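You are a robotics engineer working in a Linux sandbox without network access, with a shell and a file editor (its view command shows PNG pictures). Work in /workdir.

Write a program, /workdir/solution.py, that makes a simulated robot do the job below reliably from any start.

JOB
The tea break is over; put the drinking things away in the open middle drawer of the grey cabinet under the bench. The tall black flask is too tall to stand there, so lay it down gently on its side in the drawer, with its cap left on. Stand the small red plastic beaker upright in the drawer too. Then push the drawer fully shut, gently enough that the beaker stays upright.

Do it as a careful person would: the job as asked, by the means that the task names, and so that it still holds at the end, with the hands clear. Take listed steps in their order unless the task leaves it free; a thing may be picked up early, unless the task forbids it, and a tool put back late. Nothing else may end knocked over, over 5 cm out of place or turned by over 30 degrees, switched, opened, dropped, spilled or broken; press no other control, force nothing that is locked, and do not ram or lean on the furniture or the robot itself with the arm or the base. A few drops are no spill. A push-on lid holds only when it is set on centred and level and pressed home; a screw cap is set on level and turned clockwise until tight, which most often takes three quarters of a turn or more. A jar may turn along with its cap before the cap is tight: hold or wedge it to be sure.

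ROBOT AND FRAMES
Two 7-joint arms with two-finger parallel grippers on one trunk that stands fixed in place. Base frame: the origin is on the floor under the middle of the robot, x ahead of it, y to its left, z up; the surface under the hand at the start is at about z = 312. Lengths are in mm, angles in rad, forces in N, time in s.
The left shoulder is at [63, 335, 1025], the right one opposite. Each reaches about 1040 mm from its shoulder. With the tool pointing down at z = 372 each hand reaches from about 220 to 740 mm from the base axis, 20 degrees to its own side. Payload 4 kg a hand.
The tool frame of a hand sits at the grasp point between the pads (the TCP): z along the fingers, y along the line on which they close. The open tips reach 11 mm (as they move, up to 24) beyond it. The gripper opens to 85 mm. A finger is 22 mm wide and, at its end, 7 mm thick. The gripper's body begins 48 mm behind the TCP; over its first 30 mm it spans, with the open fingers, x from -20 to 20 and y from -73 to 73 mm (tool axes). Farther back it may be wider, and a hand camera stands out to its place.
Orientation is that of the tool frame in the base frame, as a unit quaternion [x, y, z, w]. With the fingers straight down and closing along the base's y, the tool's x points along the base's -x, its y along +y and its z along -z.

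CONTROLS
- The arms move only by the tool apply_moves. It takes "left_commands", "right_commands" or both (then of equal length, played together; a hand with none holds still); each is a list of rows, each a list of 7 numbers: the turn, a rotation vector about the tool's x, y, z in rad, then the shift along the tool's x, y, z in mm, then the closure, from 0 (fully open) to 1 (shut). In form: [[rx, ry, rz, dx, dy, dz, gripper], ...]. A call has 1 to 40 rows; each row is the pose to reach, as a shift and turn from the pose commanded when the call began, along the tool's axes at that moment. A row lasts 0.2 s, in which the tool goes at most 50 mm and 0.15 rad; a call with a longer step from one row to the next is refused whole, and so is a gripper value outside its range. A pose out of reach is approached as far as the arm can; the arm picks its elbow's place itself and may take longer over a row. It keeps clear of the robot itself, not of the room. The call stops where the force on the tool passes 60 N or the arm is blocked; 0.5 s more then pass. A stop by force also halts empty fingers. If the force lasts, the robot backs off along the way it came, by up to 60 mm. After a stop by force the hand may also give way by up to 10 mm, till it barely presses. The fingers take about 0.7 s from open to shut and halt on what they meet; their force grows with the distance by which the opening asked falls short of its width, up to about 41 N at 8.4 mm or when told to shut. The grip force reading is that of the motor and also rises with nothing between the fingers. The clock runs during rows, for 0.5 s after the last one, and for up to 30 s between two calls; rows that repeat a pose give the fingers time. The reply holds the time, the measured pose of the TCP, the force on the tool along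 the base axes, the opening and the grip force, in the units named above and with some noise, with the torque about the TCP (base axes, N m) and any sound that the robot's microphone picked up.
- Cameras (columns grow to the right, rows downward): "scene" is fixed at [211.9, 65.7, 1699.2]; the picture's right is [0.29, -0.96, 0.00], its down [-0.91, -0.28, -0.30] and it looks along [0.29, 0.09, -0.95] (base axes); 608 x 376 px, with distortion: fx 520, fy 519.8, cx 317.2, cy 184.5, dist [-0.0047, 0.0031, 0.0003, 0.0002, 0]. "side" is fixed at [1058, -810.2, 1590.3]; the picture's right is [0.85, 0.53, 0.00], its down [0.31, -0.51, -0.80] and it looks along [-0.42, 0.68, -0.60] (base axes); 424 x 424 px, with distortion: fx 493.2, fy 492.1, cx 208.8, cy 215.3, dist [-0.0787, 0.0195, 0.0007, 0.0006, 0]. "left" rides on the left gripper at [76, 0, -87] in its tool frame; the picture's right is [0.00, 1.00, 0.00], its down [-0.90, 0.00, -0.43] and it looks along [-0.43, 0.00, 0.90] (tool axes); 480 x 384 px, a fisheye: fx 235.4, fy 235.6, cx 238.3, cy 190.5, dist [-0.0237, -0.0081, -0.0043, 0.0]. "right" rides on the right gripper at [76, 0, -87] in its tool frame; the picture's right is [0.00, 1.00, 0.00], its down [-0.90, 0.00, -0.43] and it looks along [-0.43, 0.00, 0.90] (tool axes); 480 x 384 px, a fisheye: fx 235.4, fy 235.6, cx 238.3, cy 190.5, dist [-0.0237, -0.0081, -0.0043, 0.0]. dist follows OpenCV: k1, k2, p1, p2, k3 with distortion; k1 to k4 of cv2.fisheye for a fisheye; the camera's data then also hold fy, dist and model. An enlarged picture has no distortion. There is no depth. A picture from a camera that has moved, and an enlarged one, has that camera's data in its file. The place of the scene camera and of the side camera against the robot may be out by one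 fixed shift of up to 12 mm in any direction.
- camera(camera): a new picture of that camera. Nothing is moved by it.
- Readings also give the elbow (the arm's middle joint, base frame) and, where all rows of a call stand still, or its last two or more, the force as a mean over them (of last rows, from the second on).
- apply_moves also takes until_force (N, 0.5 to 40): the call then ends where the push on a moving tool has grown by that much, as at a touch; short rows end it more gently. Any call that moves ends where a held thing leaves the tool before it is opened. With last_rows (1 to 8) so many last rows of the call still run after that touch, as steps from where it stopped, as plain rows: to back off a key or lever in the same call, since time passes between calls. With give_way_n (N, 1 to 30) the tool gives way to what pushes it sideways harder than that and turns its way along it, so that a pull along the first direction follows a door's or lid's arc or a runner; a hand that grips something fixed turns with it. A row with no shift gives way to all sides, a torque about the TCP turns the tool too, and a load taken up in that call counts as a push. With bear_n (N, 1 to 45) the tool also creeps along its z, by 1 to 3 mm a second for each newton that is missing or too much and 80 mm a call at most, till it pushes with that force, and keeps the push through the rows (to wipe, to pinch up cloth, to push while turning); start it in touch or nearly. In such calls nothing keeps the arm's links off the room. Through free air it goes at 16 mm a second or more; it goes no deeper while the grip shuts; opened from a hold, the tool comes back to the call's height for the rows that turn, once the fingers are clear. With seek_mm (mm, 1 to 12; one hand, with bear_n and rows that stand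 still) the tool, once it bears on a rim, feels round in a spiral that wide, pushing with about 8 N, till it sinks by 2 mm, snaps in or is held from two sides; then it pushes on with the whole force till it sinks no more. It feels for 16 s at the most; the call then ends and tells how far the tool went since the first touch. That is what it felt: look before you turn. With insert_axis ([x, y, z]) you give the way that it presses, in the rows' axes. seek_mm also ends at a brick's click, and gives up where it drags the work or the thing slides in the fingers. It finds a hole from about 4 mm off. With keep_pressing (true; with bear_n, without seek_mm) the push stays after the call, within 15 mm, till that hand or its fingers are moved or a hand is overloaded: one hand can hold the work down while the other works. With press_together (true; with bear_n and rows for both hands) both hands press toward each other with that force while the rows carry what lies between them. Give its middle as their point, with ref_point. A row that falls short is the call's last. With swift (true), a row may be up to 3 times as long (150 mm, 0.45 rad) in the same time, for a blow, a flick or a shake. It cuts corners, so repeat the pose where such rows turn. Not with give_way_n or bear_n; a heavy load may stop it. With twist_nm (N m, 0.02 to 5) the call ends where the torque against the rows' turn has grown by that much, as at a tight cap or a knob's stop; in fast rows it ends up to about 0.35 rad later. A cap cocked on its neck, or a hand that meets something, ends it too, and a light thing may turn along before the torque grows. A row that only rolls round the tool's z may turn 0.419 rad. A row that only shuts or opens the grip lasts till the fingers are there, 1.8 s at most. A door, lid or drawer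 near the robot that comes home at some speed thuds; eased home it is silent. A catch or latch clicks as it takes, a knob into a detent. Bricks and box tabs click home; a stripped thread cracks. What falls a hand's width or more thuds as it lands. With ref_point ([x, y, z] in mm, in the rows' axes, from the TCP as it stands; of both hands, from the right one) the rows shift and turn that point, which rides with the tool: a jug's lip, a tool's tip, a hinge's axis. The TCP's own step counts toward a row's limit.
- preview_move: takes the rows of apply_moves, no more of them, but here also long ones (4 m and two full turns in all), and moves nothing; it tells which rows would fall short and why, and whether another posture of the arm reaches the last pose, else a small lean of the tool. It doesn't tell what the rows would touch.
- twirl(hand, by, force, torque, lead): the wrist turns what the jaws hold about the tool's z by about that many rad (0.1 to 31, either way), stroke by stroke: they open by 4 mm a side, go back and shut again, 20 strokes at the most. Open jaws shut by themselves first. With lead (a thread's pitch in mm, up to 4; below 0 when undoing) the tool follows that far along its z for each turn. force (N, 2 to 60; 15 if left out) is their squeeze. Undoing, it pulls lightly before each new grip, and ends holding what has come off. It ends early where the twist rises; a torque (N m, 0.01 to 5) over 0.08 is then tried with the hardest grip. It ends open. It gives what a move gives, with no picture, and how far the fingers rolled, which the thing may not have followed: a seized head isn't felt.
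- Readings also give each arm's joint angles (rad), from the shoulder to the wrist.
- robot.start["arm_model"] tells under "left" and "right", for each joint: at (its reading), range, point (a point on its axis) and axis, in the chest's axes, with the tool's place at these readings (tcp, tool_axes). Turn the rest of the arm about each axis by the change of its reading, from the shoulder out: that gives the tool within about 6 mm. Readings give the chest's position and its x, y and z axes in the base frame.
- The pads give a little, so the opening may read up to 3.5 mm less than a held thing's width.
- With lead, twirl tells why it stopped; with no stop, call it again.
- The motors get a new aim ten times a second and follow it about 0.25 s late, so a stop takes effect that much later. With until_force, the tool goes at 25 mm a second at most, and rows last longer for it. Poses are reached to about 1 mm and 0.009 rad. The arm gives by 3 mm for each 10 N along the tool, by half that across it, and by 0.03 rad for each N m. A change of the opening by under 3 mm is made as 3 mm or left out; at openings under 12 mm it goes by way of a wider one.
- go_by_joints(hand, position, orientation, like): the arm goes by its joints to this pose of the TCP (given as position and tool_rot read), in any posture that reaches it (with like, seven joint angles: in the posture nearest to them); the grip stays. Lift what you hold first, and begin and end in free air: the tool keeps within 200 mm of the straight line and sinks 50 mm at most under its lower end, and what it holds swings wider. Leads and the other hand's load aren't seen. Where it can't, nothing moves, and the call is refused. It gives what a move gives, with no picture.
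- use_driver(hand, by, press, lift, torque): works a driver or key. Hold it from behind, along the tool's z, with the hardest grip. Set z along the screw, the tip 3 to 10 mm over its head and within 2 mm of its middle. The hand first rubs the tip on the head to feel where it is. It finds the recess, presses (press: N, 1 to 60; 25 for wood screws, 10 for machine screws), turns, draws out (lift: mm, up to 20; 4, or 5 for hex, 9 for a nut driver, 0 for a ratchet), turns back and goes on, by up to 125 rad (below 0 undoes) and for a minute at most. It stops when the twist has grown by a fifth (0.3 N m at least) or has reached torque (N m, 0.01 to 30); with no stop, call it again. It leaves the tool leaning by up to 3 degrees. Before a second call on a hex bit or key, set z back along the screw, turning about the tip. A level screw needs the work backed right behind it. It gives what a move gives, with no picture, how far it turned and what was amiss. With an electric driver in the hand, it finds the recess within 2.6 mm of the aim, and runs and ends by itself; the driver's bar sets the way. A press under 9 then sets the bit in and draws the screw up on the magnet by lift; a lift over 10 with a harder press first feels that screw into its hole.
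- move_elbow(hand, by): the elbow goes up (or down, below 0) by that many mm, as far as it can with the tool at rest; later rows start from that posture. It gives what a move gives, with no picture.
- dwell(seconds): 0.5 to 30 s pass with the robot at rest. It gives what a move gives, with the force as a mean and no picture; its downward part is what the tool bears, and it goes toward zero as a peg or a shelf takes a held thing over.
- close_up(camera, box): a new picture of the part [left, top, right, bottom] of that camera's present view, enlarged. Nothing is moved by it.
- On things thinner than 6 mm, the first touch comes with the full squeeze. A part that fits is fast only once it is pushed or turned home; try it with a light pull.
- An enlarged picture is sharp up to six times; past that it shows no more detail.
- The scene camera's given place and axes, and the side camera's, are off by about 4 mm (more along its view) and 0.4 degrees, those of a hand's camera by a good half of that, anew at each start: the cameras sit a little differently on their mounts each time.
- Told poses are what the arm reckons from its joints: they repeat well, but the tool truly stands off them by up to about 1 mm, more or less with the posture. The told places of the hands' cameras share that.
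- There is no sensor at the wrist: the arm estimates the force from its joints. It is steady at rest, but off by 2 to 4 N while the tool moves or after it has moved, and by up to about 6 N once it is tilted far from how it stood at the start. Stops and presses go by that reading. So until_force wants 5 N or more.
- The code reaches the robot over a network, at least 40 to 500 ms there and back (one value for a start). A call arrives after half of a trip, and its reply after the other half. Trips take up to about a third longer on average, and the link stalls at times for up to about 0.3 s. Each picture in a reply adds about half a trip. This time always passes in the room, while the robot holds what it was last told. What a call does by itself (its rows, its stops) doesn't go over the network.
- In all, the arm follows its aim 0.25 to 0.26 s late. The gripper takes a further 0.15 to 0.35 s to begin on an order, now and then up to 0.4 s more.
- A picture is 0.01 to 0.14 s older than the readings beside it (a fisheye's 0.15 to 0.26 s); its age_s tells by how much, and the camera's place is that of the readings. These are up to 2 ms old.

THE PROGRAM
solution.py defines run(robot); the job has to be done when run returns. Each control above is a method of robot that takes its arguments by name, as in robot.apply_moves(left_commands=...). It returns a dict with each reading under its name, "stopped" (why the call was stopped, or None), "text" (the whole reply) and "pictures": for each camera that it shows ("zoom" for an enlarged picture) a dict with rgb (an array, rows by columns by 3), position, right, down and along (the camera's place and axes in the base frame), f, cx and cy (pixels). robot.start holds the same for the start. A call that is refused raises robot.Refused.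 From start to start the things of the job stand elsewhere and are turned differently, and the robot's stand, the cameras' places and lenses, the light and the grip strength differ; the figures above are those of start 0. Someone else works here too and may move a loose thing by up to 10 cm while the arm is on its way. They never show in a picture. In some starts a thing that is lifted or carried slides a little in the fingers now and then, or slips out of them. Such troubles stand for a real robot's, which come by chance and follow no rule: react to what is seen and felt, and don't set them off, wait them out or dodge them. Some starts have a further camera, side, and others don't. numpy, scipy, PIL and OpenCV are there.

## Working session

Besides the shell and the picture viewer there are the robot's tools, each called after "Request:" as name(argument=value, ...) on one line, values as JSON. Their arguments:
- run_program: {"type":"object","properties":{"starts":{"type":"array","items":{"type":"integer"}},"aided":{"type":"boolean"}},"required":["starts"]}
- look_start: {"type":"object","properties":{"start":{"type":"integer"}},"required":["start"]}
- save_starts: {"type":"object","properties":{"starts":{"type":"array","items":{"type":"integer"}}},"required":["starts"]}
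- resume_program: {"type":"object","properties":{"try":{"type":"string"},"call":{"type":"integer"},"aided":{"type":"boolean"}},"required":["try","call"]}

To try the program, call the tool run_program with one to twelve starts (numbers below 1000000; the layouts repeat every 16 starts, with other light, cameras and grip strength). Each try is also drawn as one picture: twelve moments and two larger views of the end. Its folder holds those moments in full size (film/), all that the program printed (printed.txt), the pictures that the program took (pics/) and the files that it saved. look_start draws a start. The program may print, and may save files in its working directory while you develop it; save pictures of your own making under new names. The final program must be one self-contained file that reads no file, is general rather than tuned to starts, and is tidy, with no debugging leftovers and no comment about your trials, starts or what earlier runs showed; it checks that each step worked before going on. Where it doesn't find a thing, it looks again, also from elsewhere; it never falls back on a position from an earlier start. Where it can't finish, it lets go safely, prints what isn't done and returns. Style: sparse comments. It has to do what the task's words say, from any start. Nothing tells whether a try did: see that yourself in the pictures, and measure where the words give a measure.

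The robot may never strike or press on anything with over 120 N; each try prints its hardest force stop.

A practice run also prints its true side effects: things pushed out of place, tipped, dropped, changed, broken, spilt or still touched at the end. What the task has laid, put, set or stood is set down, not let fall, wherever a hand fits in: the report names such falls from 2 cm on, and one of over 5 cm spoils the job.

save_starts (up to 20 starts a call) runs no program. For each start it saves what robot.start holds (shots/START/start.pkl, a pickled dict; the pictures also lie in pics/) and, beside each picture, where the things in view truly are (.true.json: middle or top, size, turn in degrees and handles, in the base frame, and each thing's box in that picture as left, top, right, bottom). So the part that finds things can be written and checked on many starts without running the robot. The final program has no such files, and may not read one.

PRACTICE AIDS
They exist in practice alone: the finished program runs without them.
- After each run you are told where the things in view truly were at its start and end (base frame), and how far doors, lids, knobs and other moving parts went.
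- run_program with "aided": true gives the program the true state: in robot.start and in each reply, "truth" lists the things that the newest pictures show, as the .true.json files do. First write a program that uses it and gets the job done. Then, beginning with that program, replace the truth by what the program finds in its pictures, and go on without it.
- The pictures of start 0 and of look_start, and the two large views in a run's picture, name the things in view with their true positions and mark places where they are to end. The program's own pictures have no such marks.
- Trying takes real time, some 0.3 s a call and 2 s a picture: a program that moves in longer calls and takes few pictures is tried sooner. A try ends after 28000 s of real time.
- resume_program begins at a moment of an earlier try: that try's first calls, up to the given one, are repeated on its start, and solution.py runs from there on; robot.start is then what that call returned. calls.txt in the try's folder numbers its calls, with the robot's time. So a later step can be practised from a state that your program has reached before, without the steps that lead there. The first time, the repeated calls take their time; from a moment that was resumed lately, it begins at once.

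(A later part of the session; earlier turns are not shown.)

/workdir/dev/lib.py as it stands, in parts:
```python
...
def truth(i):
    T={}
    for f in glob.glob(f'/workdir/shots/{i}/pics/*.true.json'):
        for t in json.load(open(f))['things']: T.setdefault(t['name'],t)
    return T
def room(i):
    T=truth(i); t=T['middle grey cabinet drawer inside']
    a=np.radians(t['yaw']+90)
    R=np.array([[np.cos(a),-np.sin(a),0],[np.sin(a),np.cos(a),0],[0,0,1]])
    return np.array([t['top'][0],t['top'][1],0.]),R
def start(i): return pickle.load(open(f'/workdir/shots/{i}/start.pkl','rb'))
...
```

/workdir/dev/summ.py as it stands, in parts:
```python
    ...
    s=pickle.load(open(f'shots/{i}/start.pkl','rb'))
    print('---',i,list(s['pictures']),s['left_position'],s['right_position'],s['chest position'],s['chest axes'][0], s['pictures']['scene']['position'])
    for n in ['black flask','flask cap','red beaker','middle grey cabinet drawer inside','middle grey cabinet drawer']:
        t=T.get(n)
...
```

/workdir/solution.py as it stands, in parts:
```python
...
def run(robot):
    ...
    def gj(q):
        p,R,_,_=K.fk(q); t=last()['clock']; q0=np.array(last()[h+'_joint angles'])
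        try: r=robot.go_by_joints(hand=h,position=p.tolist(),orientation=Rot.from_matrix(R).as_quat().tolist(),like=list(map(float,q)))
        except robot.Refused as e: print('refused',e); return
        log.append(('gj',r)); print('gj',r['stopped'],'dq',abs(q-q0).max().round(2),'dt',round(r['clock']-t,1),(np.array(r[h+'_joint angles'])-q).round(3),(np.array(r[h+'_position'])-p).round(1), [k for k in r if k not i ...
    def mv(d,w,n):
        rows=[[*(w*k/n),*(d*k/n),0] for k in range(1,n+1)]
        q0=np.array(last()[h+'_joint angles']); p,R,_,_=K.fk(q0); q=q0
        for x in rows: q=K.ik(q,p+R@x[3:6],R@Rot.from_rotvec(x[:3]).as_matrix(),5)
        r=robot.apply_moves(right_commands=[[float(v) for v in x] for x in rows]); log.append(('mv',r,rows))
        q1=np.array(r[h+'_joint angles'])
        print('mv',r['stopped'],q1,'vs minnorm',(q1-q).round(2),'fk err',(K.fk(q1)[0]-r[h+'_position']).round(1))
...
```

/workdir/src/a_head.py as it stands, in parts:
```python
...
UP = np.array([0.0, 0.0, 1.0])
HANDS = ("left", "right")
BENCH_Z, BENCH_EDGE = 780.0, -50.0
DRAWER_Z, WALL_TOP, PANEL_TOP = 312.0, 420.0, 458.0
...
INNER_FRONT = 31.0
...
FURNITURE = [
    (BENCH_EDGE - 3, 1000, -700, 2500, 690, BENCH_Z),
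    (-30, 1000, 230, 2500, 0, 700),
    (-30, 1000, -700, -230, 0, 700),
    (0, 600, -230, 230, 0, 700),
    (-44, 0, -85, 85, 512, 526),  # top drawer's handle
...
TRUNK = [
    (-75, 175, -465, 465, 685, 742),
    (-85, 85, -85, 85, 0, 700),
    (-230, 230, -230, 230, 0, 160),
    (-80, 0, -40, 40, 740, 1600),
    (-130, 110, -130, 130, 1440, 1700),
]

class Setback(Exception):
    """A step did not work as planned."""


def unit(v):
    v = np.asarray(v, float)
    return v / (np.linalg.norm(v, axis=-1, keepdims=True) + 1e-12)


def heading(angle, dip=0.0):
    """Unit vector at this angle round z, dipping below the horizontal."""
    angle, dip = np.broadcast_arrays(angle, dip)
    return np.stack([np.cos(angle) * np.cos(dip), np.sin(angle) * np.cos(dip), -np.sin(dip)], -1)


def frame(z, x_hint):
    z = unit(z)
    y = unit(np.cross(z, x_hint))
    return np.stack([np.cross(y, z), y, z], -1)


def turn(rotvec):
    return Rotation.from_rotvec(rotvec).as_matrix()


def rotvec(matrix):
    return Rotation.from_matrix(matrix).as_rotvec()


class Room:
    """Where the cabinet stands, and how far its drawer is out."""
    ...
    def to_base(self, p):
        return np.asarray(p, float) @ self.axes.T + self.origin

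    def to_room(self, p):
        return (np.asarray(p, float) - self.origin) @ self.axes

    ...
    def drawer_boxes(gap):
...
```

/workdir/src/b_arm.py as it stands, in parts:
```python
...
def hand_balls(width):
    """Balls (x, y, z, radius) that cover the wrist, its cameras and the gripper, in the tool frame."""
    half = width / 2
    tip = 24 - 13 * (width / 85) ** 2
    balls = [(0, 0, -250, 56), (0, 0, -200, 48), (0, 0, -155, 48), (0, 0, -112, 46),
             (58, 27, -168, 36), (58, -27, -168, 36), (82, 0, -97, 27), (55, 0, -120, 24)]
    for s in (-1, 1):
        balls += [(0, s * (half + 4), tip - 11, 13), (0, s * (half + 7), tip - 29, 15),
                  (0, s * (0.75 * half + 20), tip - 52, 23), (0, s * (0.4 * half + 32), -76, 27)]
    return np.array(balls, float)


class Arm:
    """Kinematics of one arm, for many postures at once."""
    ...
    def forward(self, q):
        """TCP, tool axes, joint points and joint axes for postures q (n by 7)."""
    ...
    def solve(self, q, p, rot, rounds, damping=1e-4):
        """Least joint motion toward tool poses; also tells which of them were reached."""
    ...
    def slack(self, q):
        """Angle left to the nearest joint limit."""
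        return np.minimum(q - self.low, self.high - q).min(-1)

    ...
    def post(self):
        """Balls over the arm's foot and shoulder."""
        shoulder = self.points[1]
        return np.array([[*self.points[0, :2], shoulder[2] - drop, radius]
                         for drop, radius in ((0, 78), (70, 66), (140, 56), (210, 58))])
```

View /workdir/dev/m.png

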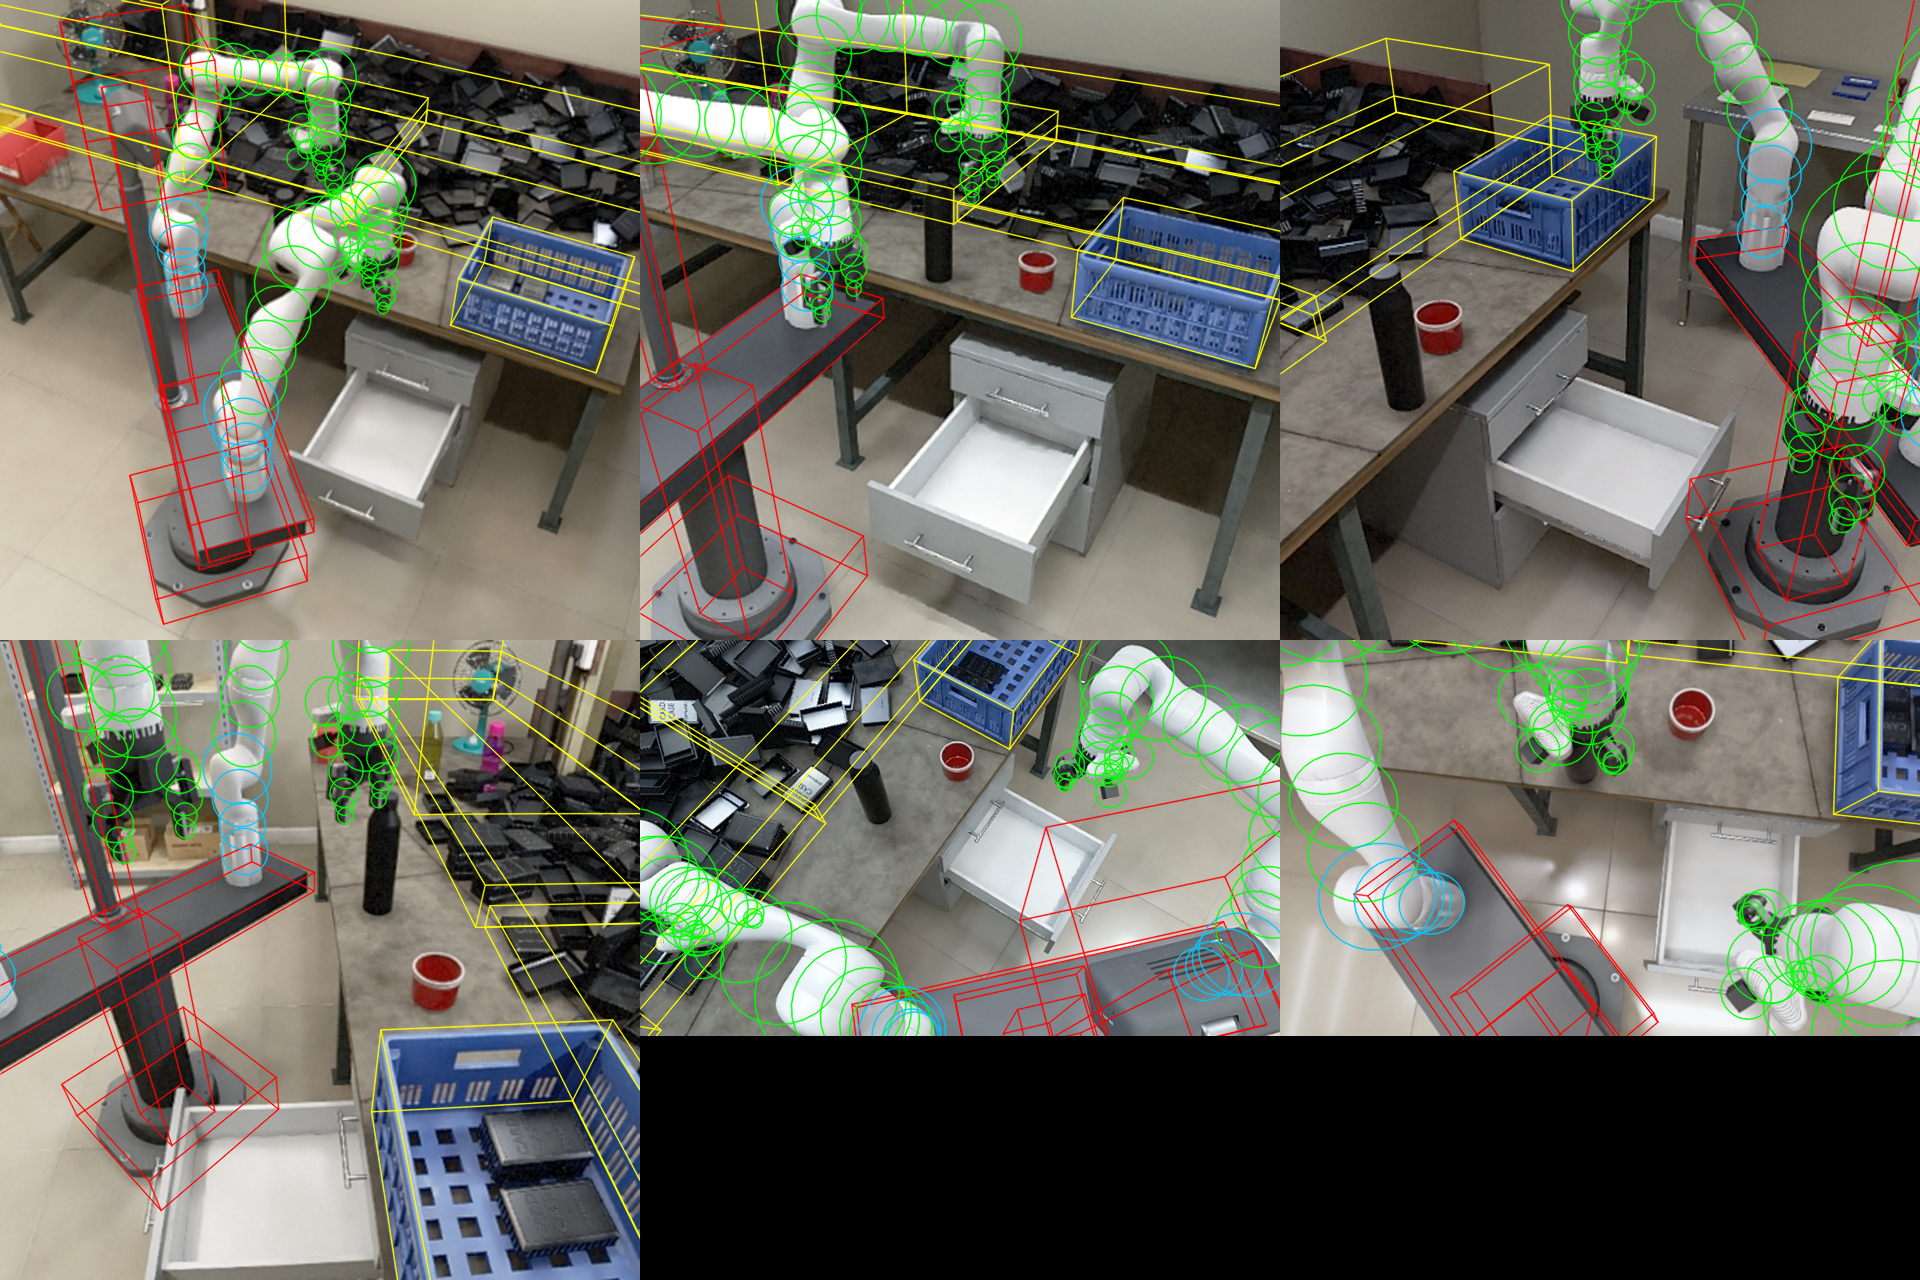

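```bash
cd /workdir/src; python3 - <<'E'
s=open('a_head.py').read()
s=s.replace("(-75, 175, -465, 465, 685, 742)","(-95, 175, -465, 465, 685, 742)").replace("(-80, 0, -40, 40, 740, 1600)","(-95, -15, -40, 40, 740, 1600)").replace("(-130, 110, -130, 130, 1440, 1700)","(-130, 70, -130, 130, 1440, 1700)")
s=s.replace('''

class Setback''','''
# Both things are round: their outline is a list of (height, radius) from the foot up.
Thing = namedtuple("Thing", "name outline radius height held_width")
FLASK = Thing("flask", [(2, 34.5), (222, 34.5), (236, 29), (244, 24), (266, 24)], 34.5, 266.0, (58, 76))
BEAKER = Thing("beaker", [(0, 37), (68, 42.5)], 42.5, 68.0, (0.8, 14))
Place = namedtuple("Place", "foot axis")


class Setback''')
open('a_head.py','w').write(s)
E
cat > c_plan.py <<'E'
# ---------------------------------------------------------------- planning

def box_distance(points, boxes):
    x, y, z = np.moveaxis(points.astype(np.float32), -1, 0).copy()
    nearest = np.full(x.shape, 1e4, np.float32)
    for x0, x1, y0, y1, z0, z1 in np.array(boxes, np.float32):
        a, b, c = np.maximum(x0 - x, x - x1), np.maximum(y0 - y, y - y1), np.maximum(z0 - z, z - z1)
        inside = np.minimum(np.maximum(np.maximum(a, b), c), 0)
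        outside = np.sqrt(np.maximum(a, 0) ** 2 + np.maximum(b, 0) ** 2 + np.maximum(c, 0) ** 2)
        nearest = np.minimum(nearest, inside + outside)
    return nearest


def ball_distance(points, balls):
    square = (points ** 2).sum(-1)[..., None] - 2 * points @ balls[:, :3].T + (balls[:, :3] ** 2).sum(1)
    return (np.sqrt(np.maximum(square, 0).astype(np.float32)) - balls[:, 3].astype(np.float32)).min(-1)


def thing_balls(thing, place, grow=0.0):
    if thing is FLASK:
        spots = [place.foot + h * place.axis for h in np.linspace(20, 243, 8)]
        return np.array([[*spot, 39 + grow] for spot in spots])
    across = frame(place.axis, (0.6, 0.48, 0.64))
    return np.array([[*(place.foot + across @ (*heading(a)[:2] * 23, h)), 26 + grow]
                     for a in np.arange(6) * np.pi / 3 for h in (18, 50)])


class Space:
    """What one arm has to keep clear of."""

    def __init__(self, arm, room, balls):
        self.arm, self.room, self.balls = arm, room, balls

    def clearance(self, q, tool_balls, gap=None):
        centres, radii, _ = self.arm.balls(q, tool_balls)
        if self.room is None:
            free = centres[..., 2] - (BENCH_Z + FLASK.height)
            free[:, :5] += 200
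        else:
            drawer = self.room.drawer_boxes(self.room.gap if gap is None else gap)
            free = box_distance(self.room.to_room(centres), FURNITURE + drawer)
        free = np.minimum(free, box_distance(centres, TRUNK) - 15)
        free = np.minimum(free, ball_distance(centres, self.balls))
        free[:, 5:] = np.minimum(free[:, 5:], ball_distance(centres[:, 5:], self.arm.post()) - 10)
        own = np.linalg.norm(centres[:, 11:, None] - centres[:, None, :5:2], axis=-1) - radii[:5:2]
        free[:, 11:] = np.minimum(free[:, 11:], own.min(-1))
        free = free - radii
        free[:, :11] -= 10  # the arm's links are placed less surely than the hand
        return free.min(1)


Stroke = namedtuple("Stroke", "cost hand option entry")


def plan_strokes(space, near, path, tool_balls, rng, extra=0.0, gaps=None, tries=2400):
    """Postures from which the tool can follow straight moves, the best first.

    path is a list of (positions, rotations), one row for each option; it runs
    backward, so the posture found for its last pose is where the moves begin.
    """
    arm = space.arm
    count = len(path[0][0])
    option = rng.permutation(np.arange(max(tries, count)) % count)
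    q = near + rng.normal(size=(len(option), 7)) * (0.8, 0.5, 0.9, 0.4, 1.3, 1.0, 1.8)
    q = np.clip(q, arm.low + 0.2, arm.high - 0.2)
    cost = (np.zeros(count) + extra)[option]
    for k, (p, rot) in enumerate(path):
        last = q
        q, ok = arm.solve(q, p[option], rot[option], 4 if k else 22, 1e-4 if k else 2e-3)
        ok &= (arm.slack(q) > 0.13) & (q[:, 3] > 0.3)
        if k:
            ok &= np.abs(q - last).max(1) < 0.6
        q, option, cost = q[ok], option[ok], cost[ok]
        if not len(q):
            return []
        free = space.clearance(q, tool_balls, gaps[k] if gaps is not None else None)
        strain = (np.maximum(0, 1 - free / 50) ** 2 * 8 + np.maximum(0, 1 - arm.slack(q) / 0.5) ** 2 * 10
                  + np.maximum(0, 1 - q[:, 3] / 0.9) ** 2 * 10)
        ok = free > 4
        q, option, cost = q[ok], option[ok], (cost + strain / len(path))[ok]
        if not len(q):
            return []
    cost = cost + posture_cost(arm, q) + 0.3 * travel_cost(q, near)
    return [Stroke(cost[i], arm.hand, option[i], q[i]) for i in np.argsort(cost)[:200]]


def posture_cost(arm, q):
    """Favours an elbow that stands above the line from shoulder to wrist."""
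    points = arm.forward(q)[2]
    line = unit(points[:, 5] - points[:, 1])
    out = points[:, 3] - points[:, 1]
    out = unit(out - line * (out * line).sum(1, keepdims=True))
    return 1 - out[:, 2]


def travel_cost(a, b):
    return np.linalg.norm((a - b) * (1.2, 1.2, 0.9, 0.9, 0.7, 0.7, 0.45), axis=-1)


def plan_route(space, start, goal, tool_balls, rng, upright=None):
    """Corners of a clear path in joint space, or None.

    upright is (an axis in the tool frame, the least upward part that it should keep).
    """
    arm = space.arm

    def sample(corners, count):
        share = np.linspace(0, 1, count + 1)[1:, None]
        return corners[..., :-1, None, :] + share * np.diff(corners, axis=-2)[..., None, :]

    def cost(corners):
        q = sample(corners, 9).reshape(-1, 7)
        free = space.clearance(q, tool_balls)
        strain = np.maximum(0, 1 - free / 80) ** 2 * 3 + np.maximum(0, 10 - free) * 0.5
        if upright:
            rise = (arm.forward(q)[1] @ upright[0])[:, 2]
            strain = strain + 15 * np.maximum(0, upright[1] - rise)
        length = travel_cost(corners[:, 1:], corners[:, :-1])
        return (length + (length + 0.2) * strain.reshape(len(corners), -1, 9).mean(2)).sum(1)

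    def clear(corners):
        free = space.clearance(sample(corners, 60).reshape(-1, 7), tool_balls)
        ends = space.clearance(corners[[0, -1]], tool_balls)
        return free.min() > min(15, ends.min() - 2)

    straight = np.linspace(start, goal, 4)
    if cost(straight[None])[0] < 1.05 * travel_cost(start, goal) + 0.05 and clear(straight):
        return straight[[0, -1]]
    for spread in (0.3, 0.6, 1.0):
        best, sigma = straight[None], np.full((2, 7), spread)
        for _ in range(9):
            paths = best[rng.integers(len(best), size=70)]
            noise = (rng.normal(size=(70, 1, 7)) + rng.normal(size=(70, 2, 7))) * 0.7 * sigma
            paths[:, 1:3] = np.clip(paths[:, 1:3] + noise, arm.low + 0.15, arm.high - 0.15)
            paths = np.concatenate([best, paths])
            best = paths[np.argsort(cost(paths))[:5]]
            sigma *= 0.75
        if clear(best[0]):
            return best[0]
    return None


def shifted(pose, offsets):
    p, rot = pose
    return [(p + offset, rot) for offset in offsets]


def grasp_options(thing, place):
    """Tool poses that hold the thing where it is, and a cost for each."""
    across = frame(place.axis, UP if abs(place.axis[2]) < 0.7 else (1, 0, 0))
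    ps, rots, costs = [], [], []
    for angle in np.radians(np.arange(0, 360, 10)):
        out = across @ heading(angle)
        if thing is FLASK:
            for way in (1, -1) if place.axis[2] < 0.7 else (1,):
                if place.axis[2] > 0.7 or out[2] > 0.97:
                    ps.append(place.foot + FLASK_GRIP * place.axis)
                    rots.append(frame(-out, way * place.axis))
                    costs.append(0.0 if place.axis[2] > 0.7 else 40 * (1 - out[2]) + 0.5 * (way < 0))
        elif place.axis[2] > 0.7 or out[2] > 0.7:
            for way, lean in product((1, -1), np.radians((0, -20, 20))):
                along = way * np.cross(place.axis, out)
                ps.append(place.foot + (BEAKER.height - 4) * place.axis + 39.5 * out)
                rots.append(frame(-place.axis * np.cos(lean) + along * np.sin(lean), along))
                costs.append(5 * abs(lean))
    return np.array(ps), np.array(rots), np.array(costs)


def rest_options(thing, held, room, others):
    """Tool poses that rest the held thing on the drawer's floor, and a cost for each."""
    front = INNER_FRONT - room.gap
    places, hints, costs = [], [], []
    if thing is FLASK:
        # Along the runners, so that it does not roll when the drawer moves.
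        middle = (front - 44) / 2
        for y, way, roll in product((-65, -40, 40, 65), (1, -1), np.radians((0, -12, 12))):
            axis = way * room.axes[:, 0]
            centre = room.to_base((middle, y, DRAWER_Z + FLASK.radius))
            places.append(Place(centre - axis * FLASK.height / 2, axis))
            hints.append(turn(axis * roll) @ -UP)
            costs.append((65 - abs(y)) / 15 + 6 * abs(roll))
        grip = frame(held.axis, (0, 0, 1))
    else:
        for x, y in product(np.linspace(front + 85, -130, 4), (-95, -80, -40, 0, 40, 80, 95)):
            foot = room.to_base((x, y, DRAWER_Z))
            apart = ball_distance(foot + 34 * UP, others) - BEAKER.radius if len(others) else 100
            for angle in np.radians(np.arange(0, 360, 20)) if apart > 15 else ():
                places.append(Place(foot, UP))
                hints.append(heading(angle))
                costs.append(max(0, 70 - apart) / 12)
        grip = frame(held.axis, (0, 1, 0))
    if not places:
        raise Setback("no room in the drawer")
    feet, axes = np.array(places).transpose(1, 0, 2)
    rots = frame(axes, np.array(hints)) @ grip.T
    return feet - rots @ held.foot, rots, np.array(costs)


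def push_options(room):
    """Spots (y, z) on the drawer's front, the tool's axes at the push's start and end, and costs."""
    spots, firsts, lasts, costs = [], [], [], []
    for y, swing, roll, first, last in product((-120, -60, 0, 60, 120), (-40, -20, 0, 20, 40), range(0, 360, 45),
                                               (30, 45, 60, 75), (25, 35, 45, 55)):
        if first >= last:
            z0, z1 = (heading(room.yaw + np.radians(swing), np.radians(dip)) for dip in (first, last))
            spin = turn(UP * np.radians(roll))
            spots.append((y, 425))
            firsts.append(frame(z0, UP) @ spin)
            lasts.append(frame(z1, UP) @ spin)
            costs.append(abs(y) / 200 + abs(swing) / 50 + (first - last) / 50 + 0.3 * (roll % 180 > 0))
    return np.array(spots, float), np.array(firsts), np.array(lasts), np.array(costs)


def push_pose(room, spot, first, last, gap):
    """Tool poses with the shut fingertips at the front of a drawer that is out by gap."""
    share = np.clip(1 - gap / room.gap, 0, 1)
    rot = first @ turn(share * rotvec(first.transpose(0, 2, 1) @ last))
    tips = room.to_base(np.column_stack([np.full(len(spot), -gap), spot]))
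    corners = np.array(list(product((-11, 11), (-7, 7), (0,)))) @ rot.transpose(0, 2, 1)
    ahead = (corners @ room.axes[:, 0]).max(1)
    return tips - ahead[:, None] * room.axes[:, 0] - SHUT_TIP * rot[..., 2], rot


E
python3 - <<'E'
s=open('/workdir/src/a_head.py').read()
s=s.replace('''Place = namedtuple("Place", "foot axis")
''','''Place = namedtuple("Place", "foot axis")
FLASK_GRIP = 132.0  # height of the grip above the flask's foot
SHUT_TIP = 24.0
''')
open('/workdir/src/a_head.py','w').write(s)
s=open('/workdir/src/b_arm.py').read()
s=s.replace("tip = 24 - 13","tip = SHUT_TIP - 13")
open('/workdir/src/b_arm.py','w').write(s)
E
cat > e_job0.py <<'E'
# ---------------------------------------------------------------- the job
import time, pickle
STANDOFF = 130.0
LIFT = 50.0
ENTRY_Z = 600.0


class Job:
    def __init__(self, robot):
        self.robot, self.state = robot, robot.start
        self.arms = {hand: Arm(robot.start, hand) for hand in HANDS}
        self.closure = dict.fromkeys(HANDS, 0.0)
        self.rng = np.random.default_rng(0)
        self.room = None
        self.places = {}
        self.parking = {}
        self.active = None
        self.truth = {t['name']: t for t in robot.start['truth']}

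    def call(self, name, **arguments):
        reply = getattr(self.robot, name)(**arguments)
        if "left_position" in reply:
            self.state = reply
            h = arguments.get('hand') or ('left' if 'left_commands' in arguments else 'right')
            print('  ', name, h, reply['clock'], reply['stopped'], reply[h + '_position'], 'F', reply[h + '_wrist_force'], 'T', reply[h+'_torque'], 'w', reply[h + '_width'], reply[h + '_finger_force'], reply[h+'_joint angles'], {k: v for k, v in reply.items() if k not in self.robot.start and 'allow' not in k and 'mean' not in k})
        for t in reply.get('truth', []):
            self.truth[t['name']] = t
        return reply

    def joints(self, hand):
        return np.array(self.state[hand + "_joint angles"])

    def pose(self, hand):
        return np.array(self.state[hand + "_position"]), Rotation.from_quat(self.state[hand + "_tool_rot"]).as_matrix()

    def width(self, hand):
        return self.state[hand + "_width"]

    def space(self, hand, skip=None, grow=0.0, parked=False):
        other = self.arms[HANDS[hand == "left"]]
        q = self.parking[other.hand] if parked else self.joints(other.hand)
        centres, radii, _ = other.balls(q[None], hand_balls(85))
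        balls = [np.vstack([np.column_stack([centres[0], radii]), other.post()]) + (0, 0, 0, 15)]
        balls += [thing_balls(thing, place, grow * (place.foot[2] > WALL_TOP))
                  for thing, place in ((t, self.places.get(t.name)) for t in (FLASK, BEAKER))
                  if place is not None and thing is not skip]
        return Space(self.arms[hand], self.room, np.vstack(balls))

    def glide(self, hand, poses, step=25.0, **options):
        """Straight moves through these tool poses, by at most step a row."""
        rows, last = [], self.pose(hand)
        for p, rot in poses:
            spin = rotvec(last[1].T @ rot)
            count = int(max(np.linalg.norm(p - last[0]) / step, np.linalg.norm(spin) / 0.06)) + 1
            rows += [(last[0] + s * (p - last[0]), last[1] @ turn(s * spin)) for s in np.arange(1, count + 1) / count]
            last = p, rot
        for first in range(0, len(rows), 40):
            p0, rot0 = self.pose(hand)
            commands = [[*rotvec(rot0.T @ rot).tolist(), *(rot0.T @ (p - p0)).tolist(), self.closure[hand]]
                        for p, rot in rows[first:first + 40]]
            stopped = self.call("apply_moves", **{hand + "_commands": commands}, **options)["stopped"]
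            if stopped:
                return stopped
        return None

    def shift(self, hand, by, step=25.0, **options):
        p, rot = self.pose(hand)
        return self.glide(hand, [(p + by, rot)], step, **options)

    def grip(self, hand, closure):
        self.closure[hand] = closure
        self.call("apply_moves", **{hand + "_commands": [[0, 0, 0, 0, 0, 0, closure]] * 3})

    def travel(self, hand, goals, thing=None, held=None):
        arm = self.arms[hand]
        balls = hand_balls(self.width(hand))
        upright = None
        if thing:
            balls = np.vstack([balls, thing_balls(thing, held)])
            upright = held.axis, -0.2 if thing is FLASK else 0.9
        space = self.space(hand, thing, 20)
        for goal in goals[:6]:
            t = time.process_time()
            route = plan_route(space, self.joints(hand), goal.entry, balls, self.rng, upright)
            print('route', None if route is None else route.round(2).tolist(), round(time.process_time() - t, 1))
            if route is not None:
                break
        else:
            raise Setback("no clear way")
        for a, b in zip(route, route[1:]):
            count = int(np.max(np.abs(b - a) / (0.6, 0.6, 0.7, 0.7, 0.9, 0.9, 1.6))) + 1
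            for q in np.linspace(a, b, count + 1)[1:]:
                p, rot = arm.forward(q[None])[:2]
                r = self.call("go_by_joints", hand=hand, position=p[0].tolist(),
                              orientation=Rotation.from_matrix(rot[0]).as_quat().tolist(), like=q.tolist())
                if r["stopped"]:
                    raise Setback(r["stopped"])
                if thing and not thing.held_width[0] < self.width(hand) < thing.held_width[1]:
                    raise Setback("lost")
        return goal

    def plan_parking(self, hand):
        arm = self.arms[hand]
        target = self.room.to_base((100, 230, BENCH_Z))
        spots = np.array([(x, arm.side * y, z) for x, y, z in product((250, 330), (600, 680), (1300, 1380))], float)
        eyes = np.repeat(spots, 12, 0)
        rolls = np.tile(np.arange(12) * np.pi / 6, len(spots))
        cams = frame(unit(target - eyes) - 0.5 * UP, heading(rolls))
        rots = cams @ turn((0, 0.445, 0))
        ps = eyes - rots @ (76, 0, -87)
        return plan_strokes(self.space(hand), self.joints(hand), [(ps, rots)], hand_balls(85), self.rng, tries=600)

    def use(self, hand):
        other = HANDS[hand == "left"]
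        if self.active == other:
            self.travel(other, [Stroke(0, other, 0, self.parking[other])])
        self.active = hand

    def see(self, thing, hand=None):
        self.call("camera", camera=hand or "scene")
        t = self.truth['black flask' if thing is FLASK else 'red beaker']
        print('truth', t)
        if t['tilt'] > 10:
            raise Setback('toppled')
        self.places[thing.name] = Place(np.array([*t['centre'][:2], t['foot_top_z'][0]]), UP)
        return self.places[thing.name]

    def plan_rest(self, hand, thing, held, near, parked=False):
        others = [thing_balls(t, self.places[t.name]) for t in (FLASK, BEAKER) if t is not thing and t.name in self.places]
        ps, rots, costs = rest_options(thing, held, self.room, np.vstack(others))
        path = shifted((ps, rots), [UP * h for h in np.linspace(0, ENTRY_Z - 350, 6)])
        balls = hand_balls(85 if thing is FLASK else 30)
        return plan_strokes(self.space(hand, thing, parked=parked), near, path, balls, self.rng, costs), ps, rots

    def plan_pick(self, thing, place):
        ps, rots, costs = grasp_options(thing, place)
        path = shifted((ps, rots), [UP * LIFT] + [-rots[..., 2] * d for d in np.linspace(0, STANDOFF, 4)])
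        balls = hand_balls(85 if thing is FLASK else 36)
        ranked = []
        for hand in HANDS:
            picks = plan_strokes(self.space(hand, thing, parked=True), self.joints(hand), path, balls, self.rng, costs)
            if not picks:
                continue
            k = picks[0].option
            held = Place((place.foot - ps[k]) @ rots[k], place.axis @ rots[k])
            rests = self.plan_rest(hand, thing, held, picks[0].entry, True)[0]
            print(hand, 'pick', picks[0], 'rest', rests[:1])
            if rests:
                ends = np.array([r.entry for r in rests])
                base = np.array([r.cost for r in rests]) - 0.3 * travel_cost(ends, picks[0].entry)
                ranked += [pick._replace(cost=pick.cost + (base + 0.6 * travel_cost(ends, pick.entry)).min()
                                         + 0.7 * (self.active not in (hand, None))) for pick in picks]
        if not ranked:
            raise Setback("out of reach")
        ranked.sort(key=lambda s: s.cost)
        return [s for s in ranked if s.hand == ranked[0].hand], ps, rots

    def pick(self, thing):
        place = self.see(thing)
        picks, ps, rots = self.plan_pick(thing, place)
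        hand = picks[0].hand
        self.use(hand)
        self.grip(hand, 0.0 if thing is FLASK else 0.58)
        k = self.travel(hand, picks).option
        rot, reach = rots[k], ps[k] - place.foot
        for standoff in (60, 0, 0):
            seen = self.see(thing, hand)
            if np.linalg.norm(seen.foot - place.foot) > 20:
                self.shift(hand, -rot[:, 2] * 60)
                raise Setback("moved")
            self.glide(hand, [(seen.foot + reach - standoff * rot[:, 2], rot)], 15)
        self.grip(hand, 1.0)
        p, rot = self.pose(hand)
        held = Place((seen.foot - p) @ rot, seen.axis @ rot)
        self.shift(hand, UP * LIFT, 10)
        self.call("dwell", seconds=0.5)
        self.call("camera", camera=hand)
        print('held', held, self.truth['black flask' if thing is FLASK else 'red beaker'])
        if not thing.held_width[0] < self.width(hand) < thing.held_width[1]:
            raise Setback("lost")
        return hand, held

    def put(self, hand, thing, held):
        rests, ps, rots = self.plan_rest(hand, thing, held, self.joints(hand))
        k = self.travel(hand, rests, thing, held).option
        name = 'black flask' if thing is FLASK else 'red beaker'
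        self.call("camera", camera=hand)
        print('above', self.truth[name], 'expected', ps[k] + rots[k] @ (held.foot + held.axis * thing.height / 2) + UP * (ENTRY_Z - 350))
        self.glide(hand, [(ps[k] + 30 * UP, rots[k])], 15)
        self.call("camera", camera=hand)
        self.glide(hand, [(ps[k] - 10 * UP, rots[k])], 1.5, until_force=7)
        print('down', self.pose(hand)[0] - ps[k])
        self.grip(hand, 0.0 if thing is FLASK else 0.65)
        self.shift(hand, UP * (ENTRY_Z - 350), 15)
        self.call("camera", camera=hand)
        print('put', self.truth[name], ps[k] + rots[k] @ (held.foot + held.axis * thing.height / 2))
        self.places[thing.name] = Place(ps[k] + rots[k] @ held.foot, rots[k] @ held.axis)

    def shut(self):
        room = self.room
        spots, firsts, lasts, costs = push_options(room)
        gaps = [*np.linspace(0, room.gap, 9), room.gap + 60]
        path = [push_pose(room, spots, firsts, lasts, gap) for gap in gaps]
        gaps = [g - 25 for g in gaps[:-1]] + [room.gap]
        ranked = []
        for hand in HANDS:
            ranked += plan_strokes(self.space(hand, parked=True), self.joints(hand), path, hand_balls(0), self.rng,
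                                   costs + 0.7 * (hand != self.active), gaps, 4000)
        ranked.sort(key=lambda s: s.cost)
        print(ranked[:2])
        hand = ranked[0].hand
        self.use(hand)
        self.grip(hand, 1.0)
        k = self.travel(hand, [s for s in ranked if s.hand == hand]).option
        print(spots[k], firsts[k] , lasts[k])
        def at(gap):
            p, rot = push_pose(room, spots[k, None], firsts[k, None], lasts[k, None], gap)
            return p[0], rot[0]
        self.call("camera", camera=hand)
        self.glide(hand, [at(room.gap + 15)], 10)
        for gap in (380, 340, 300, 200, 100, 50, 20, 10):
            self.glide(hand, [at(gap)], 5)
        self.call("camera", camera=hand)
        print(self.truth['middle grey cabinet drawer'])
        self.glide(hand, [at(-15)], 1, until_force=12)
        print('end', room.to_room(self.pose(hand)[0]) - room.to_room(at(0)[0]))
        self.glide(hand, [at(40), at(120)], 15)
        self.call("camera", camera=hand)

    def work(self):
        t = self.truth['middle grey cabinet drawer inside']
        yaw = np.radians(t['yaw'] + 90)
        self.room = Room(*(np.array(t['top']) + 136 * heading(yaw))[:2], yaw, 400.0)
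        for hand in HANDS:
            self.shift(hand, UP * (1210 - self.pose(hand)[0][2]))
        for hand in HANDS:
            self.parking[hand] = self.travel(hand, self.plan_parking(hand)).entry
        for hand in HANDS:
            self.call("camera", camera=hand)
        for thing in (FLASK, BEAKER):
            self.see(thing)
        for thing in (FLASK, BEAKER):
            for _ in range(3):
                try:
                    hand, held = self.pick(thing)
                    self.put(hand, thing, held)
                    break
                except Setback as e:
                    print('SETBACK', e)
                    if str(e) != 'moved':
                        for c in ('scene', 'left', 'right'):
                            self.call('camera', camera=c)
                        print([self.truth[n] for n in ('black flask', 'red beaker')])
                        return
        self.shut()


def run(robot):
    Job(robot).work()
E
cat a_head.py b_arm.py c_plan.py e_job0.py > ../solution.py
cd ../dev; cat > fake.py <<'E'
"""Kinematic stand-in for the robot: no pictures, no contact."""
from lib import *
import importlib.util,sys,time
def load(path='/workdir/solution.py'):
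    sp=importlib.util.spec_from_file_location('sol',path); S=importlib.util.module_from_spec(sp); sp.loader.exec_module(S); return S
class Fake:
    class Refused(Exception): pass
    def __init__(s,S,i):
        s.S=S; s.start=start(i); s.start['truth']=list(truth(i).values()); s.st={k:v for k,v in s.start.items() if k not in('pictures','arm_model')}
        s.arms={h:S.Arm(s.start,h) for h in S.HANDS}; s.trace=[]
    def set(s,h,q):
        p,R=s.arms[h].forward(q[None])[:2]; s.trace.append((h,q))
        s.st.update({h+'_joint angles':q.round(3).tolist(),h+'_position':p[0].round(1).tolist(),h+'_tool_rot':Rot.from_matrix(R[0]).as_quat().tolist()})
    def go_by_joints(s,hand,position,orientation,like):
        s.set(hand,np.array(like)); return dict(s.st)
    def apply_moves(s,left_commands=None,right_commands=None,**k):
        for h,rows in(('left',left_commands),('right',right_commands)):
            if not rows: continue
            q=np.array(s.st[h+'_joint angles'])[None]; p,R=s.arms[h].forward(q)[:2]
            for r in rows:
                q,ok=s.arms[h].solve(q,p+R@np.array(r[3:6]),R@Rot.from_rotvec(r[:3]).as_matrix(),3); s.set(h,q[0])
                if not ok[0]: print('UNREACHED')
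            g=rows[-1][6]; w=s.st[h+'_width']
            s.st[h+'_width']=85*(1-g) if g<1 else (68 if w>60 else 4 if w>0 else 0)
        return dict(s.st)
    def camera(s,camera): return {'stopped':None}
    def dwell(s,seconds): return dict(s.st)
if __name__=='__main__':
    S=load()
    for i in map(int,sys.argv[1:]):
        t=time.time(); print('=====',i); S.run(Fake(S,i)); print('time',time.time()-t)
E
python3 fake.py 0 15 11 | grep -v '^   ' | cut -c1-330
```

```text
===== 0
route [[0.43, 0.41, 0.94, 0.93, -0.36, 1.94, -2.81], [-0.1, -0.04, 1.0, 1.48, -0.4, 1.46, 0.0]] 0.0
route [[0.37, 0.43, -0.38, 0.81, 0.16, 1.93, 2.48], [0.54, -0.39, 1.35, 1.57, -0.37, 1.56, 0.17]] 0.0
truth {'name': 'black flask', 'centre': [491.0, 274.0, 911.0], 'size': [69.0, 69.0, 263.0], 'yaw': -171.0, 'tilt': 0, 'foot_top_z': [780.0, 1043.0], 'box': [231, 118, 258, 198]}
truth {'name': 'red beaker', 'centre': [667.0, 242.0, 814.0], 'size': [86.0, 84.0, 68.0], 'yaw': 37.0, 'tilt': 0, 'foot_top_z': [780.0, 848.0], 'box': [278, 187, 312, 222]}
truth {'name': 'black flask', 'centre': [491.0, 274.0, 911.0], 'size': [69.0, 69.0, 263.0], 'yaw': -171.0, 'tilt': 0, 'foot_top_z': [780.0, 1043.0], 'box': [231, 118, 258, 198]}
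left pick Stroke(cost=np.float64(0.988180624933202), hand='left', option=np.int64(25), entry=array([ 1.33264433,  1.24500856,  0.54324212,  1.44890711,  0.65933978,
right pick Stroke(cost=np.float64(0.91973425952161), hand='right', option=np.int64(29), entry=array([ 0.25541958,  1.28352228, -0.12869097,  1.13620215, -1.44639723,
route [[0.54, -0.39, 1.35, 1.56, -0.37, 1.56, 0.17], [0.26, 1.28, -0.13, 1.14, -1.45, 1.52, 2.41]] 0.0
truth {'name': 'black flask', 'centre': [491.0, 274.0, 911.0], 'size': [69.0, 69.0, 263.0], 'yaw': -171.0, 'tilt': 0, 'foot_top_z': [780.0, 1043.0], 'box': [231, 118, 258, 198]}
truth {'name': 'black flask', 'centre': [491.0, 274.0, 911.0], 'size': [69.0, 69.0, 263.0], 'yaw': -171.0, 'tilt': 0, 'foot_top_z': [780.0, 1043.0], 'box': [231, 118, 258, 198]}
truth {'name': 'black flask', 'centre': [491.0, 274.0, 911.0], 'size': [69.0, 69.0, 263.0], 'yaw': -171.0, 'tilt': 0, 'foot_top_z': [780.0, 1043.0], 'box': [231, 118, 258, 198]}
held Place(foot=array([-132.39984565,    0.1898525 ,   -0.5699368 ]), axis=array([9.99999838e-01, 3.70386563e-04, 4.31790518e-04])) {'name': 'black flask', 'centre': [491.0, 274.0, 911.0], 'size': [69.0, 69.0, 263.0], 'yaw': -171.0, 'tilt': 0, 'foot_top_z': [780.0, 1043.0], 'box': [231, 118, 258, 198]}
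route [[0.44, 1.21, -0.19, 1.12, -1.55, 1.33, 2.34], [0.48, 0.93, -0.18, 1.21, -1.26, 1.73, 1.15], [0.4, 1.12, 0.08, 1.49, -0.63, 1.39, 1.1], [0.55, 1.21, 0.28, 1.45, -0.51, 0.56, 0.78]] 0.5
above {'name': 'black flask', 'centre': [491.0, 274.0, 911.0], 'size': [69.0, 69.0, 263.0], 'yaw': -171.0, 'tilt': 0, 'foot_top_z': [780.0, 1043.0], 'box': [231, 118, 258, 198]} expected [ 564.1109127  -121.81296885  596.5       ]
down [ 0.28227324  0.16831104 -9.98723222]
put {'name': 'black flask', 'centre': [491.0, 274.0, 911.0], 'size': [69.0, 69.0, 263.0], 'yaw': -171.0, 'tilt': 0, 'foot_top_z': [780.0, 1043.0], 'box': [231, 118, 258, 198]} [ 564.1109127  -121.81296885  346.5       ]
truth {'name': 'red beaker', 'centre': [667.0, 242.0, 814.0], 'size': [86.0, 84.0, 68.0], 'yaw': 37.0, 'tilt': 0, 'foot_top_z': [780.0, 848.0], 'box': [278, 187, 312, 222]}
left pick Stroke(cost=np.float64(0.5473210262828886), hand='left', option=np.int64(75), entry=array([ 0.18711673,  0.72962274,  0.21424272,  1.0236494 , -0.14441174,
route [[0.55, 1.23, 0.28, 1.44, -0.52, 0.55, 0.78], [0.47, 0.78, 0.56, 1.68, -0.42, 1.04, 0.62], [0.51, -0.0, 1.15, 1.59, -0.35, 1.42, 0.22], [0.54, -0.39, 1.35, 1.57, -0.37, 1.56, 0.17]] 0.4
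route [[-0.1, -0.04, 1.0, 1.48, -0.4, 1.46, 0.0], [0.37, 0.71, 0.42, 1.1, -0.27, 1.39, 1.41]] 0.0
truth {'name': 'red beaker', 'centre': [667.0, 242.0, 814.0], 'size': [86.0, 84.0, 68.0], 'yaw': 37.0, 'tilt': 0, 'foot_top_z': [780.0, 848.0], 'box': [278, 187, 312, 222]}
truth {'name': 'red beaker', 'centre': [667.0, 242.0, 814.0], 'size': [86.0, 84.0, 68.0], 'yaw': 37.0, 'tilt': 0, 'foot_top_z': [780.0, 848.0], 'box': [278, 187, 312, 222]}
truth {'name': 'red beaker', 'centre': [667.0, 242.0, 814.0], 'size': [86.0, 84.0, 68.0], 'yaw': 37.0, 'tilt': 0, 'foot_top_z': [780.0, 848.0], 'box': [278, 187, 312, 222]}
held Place(foot=array([ -0.2906939 , -40.03141133,  63.6507785 ]), axis=array([-8.75619793e-05,  1.23141933e-03, -9.99999238e-01])) {'name': 'red beaker', 'centre': [667.0, 242.0, 814.0], 'size': [86.0, 84.0, 68.0], 'yaw': 37.0, 'tilt': 0, 'foot_top_z': [780.0, 848.0], 'box': [278, 187, 312, 222]}
route [[0.37, 0.77, 0.4, 1.24, -0.3, 1.18, 1.44], [0.53, 0.62, 0.15, 1.36, -0.54, 1.05, 1.04], [0.73, 0.76, 0.16, 1.51, -0.42, 0.78, 0.76], [0.86, 1.1, 0.2, 1.59, -0.39, 0.49, 0.45]] 0.5
above {'name': 'red beaker', 'centre': [667.0, 242.0, 814.0], 'size': [86.0, 84.0, 68.0], 'yaw': 37.0, 'tilt': 0, 'foot_top_z': [780.0, 848.0], 'box': [278, 187, 312, 222]} expected [468.76934837   9.1196368  596.        ]
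down [ -0.25401152   0.68861061 -10.3       ]
put {'name': 'red beaker', 'centre': [667.0, 242.0, 814.0], 'size': [86.0, 84.0, 68.0], 'yaw': 37.0, 'tilt': 0, 'foot_top_z': [780.0, 848.0], 'box': [278, 187, 312, 222]} [468.76934837   9.1196368  346.        ]
[]Traceback (most recent call last):
  File "/workdir/dev/fake.py", line 31, in <module>
    t=time.time(); print('=====',i); S.run(Fake(S,i)); print('time',time.time()-t)
                                     ~~~~~^^^^^^^^^^^
  File "/workdir/solution.py", line 664, in run
    Job(robot).work()
    ~~~~~~~~~~~~~~~^^
  File "/workdir/solution.py", line 660, in work
    self.shut()
    ~~~~~~~~~^^
  File "/workdir/solution.py", line 616, in shut
    hand = ranked[0].hand
           ~~~~~~^^^
IndexError: list index out of range
```

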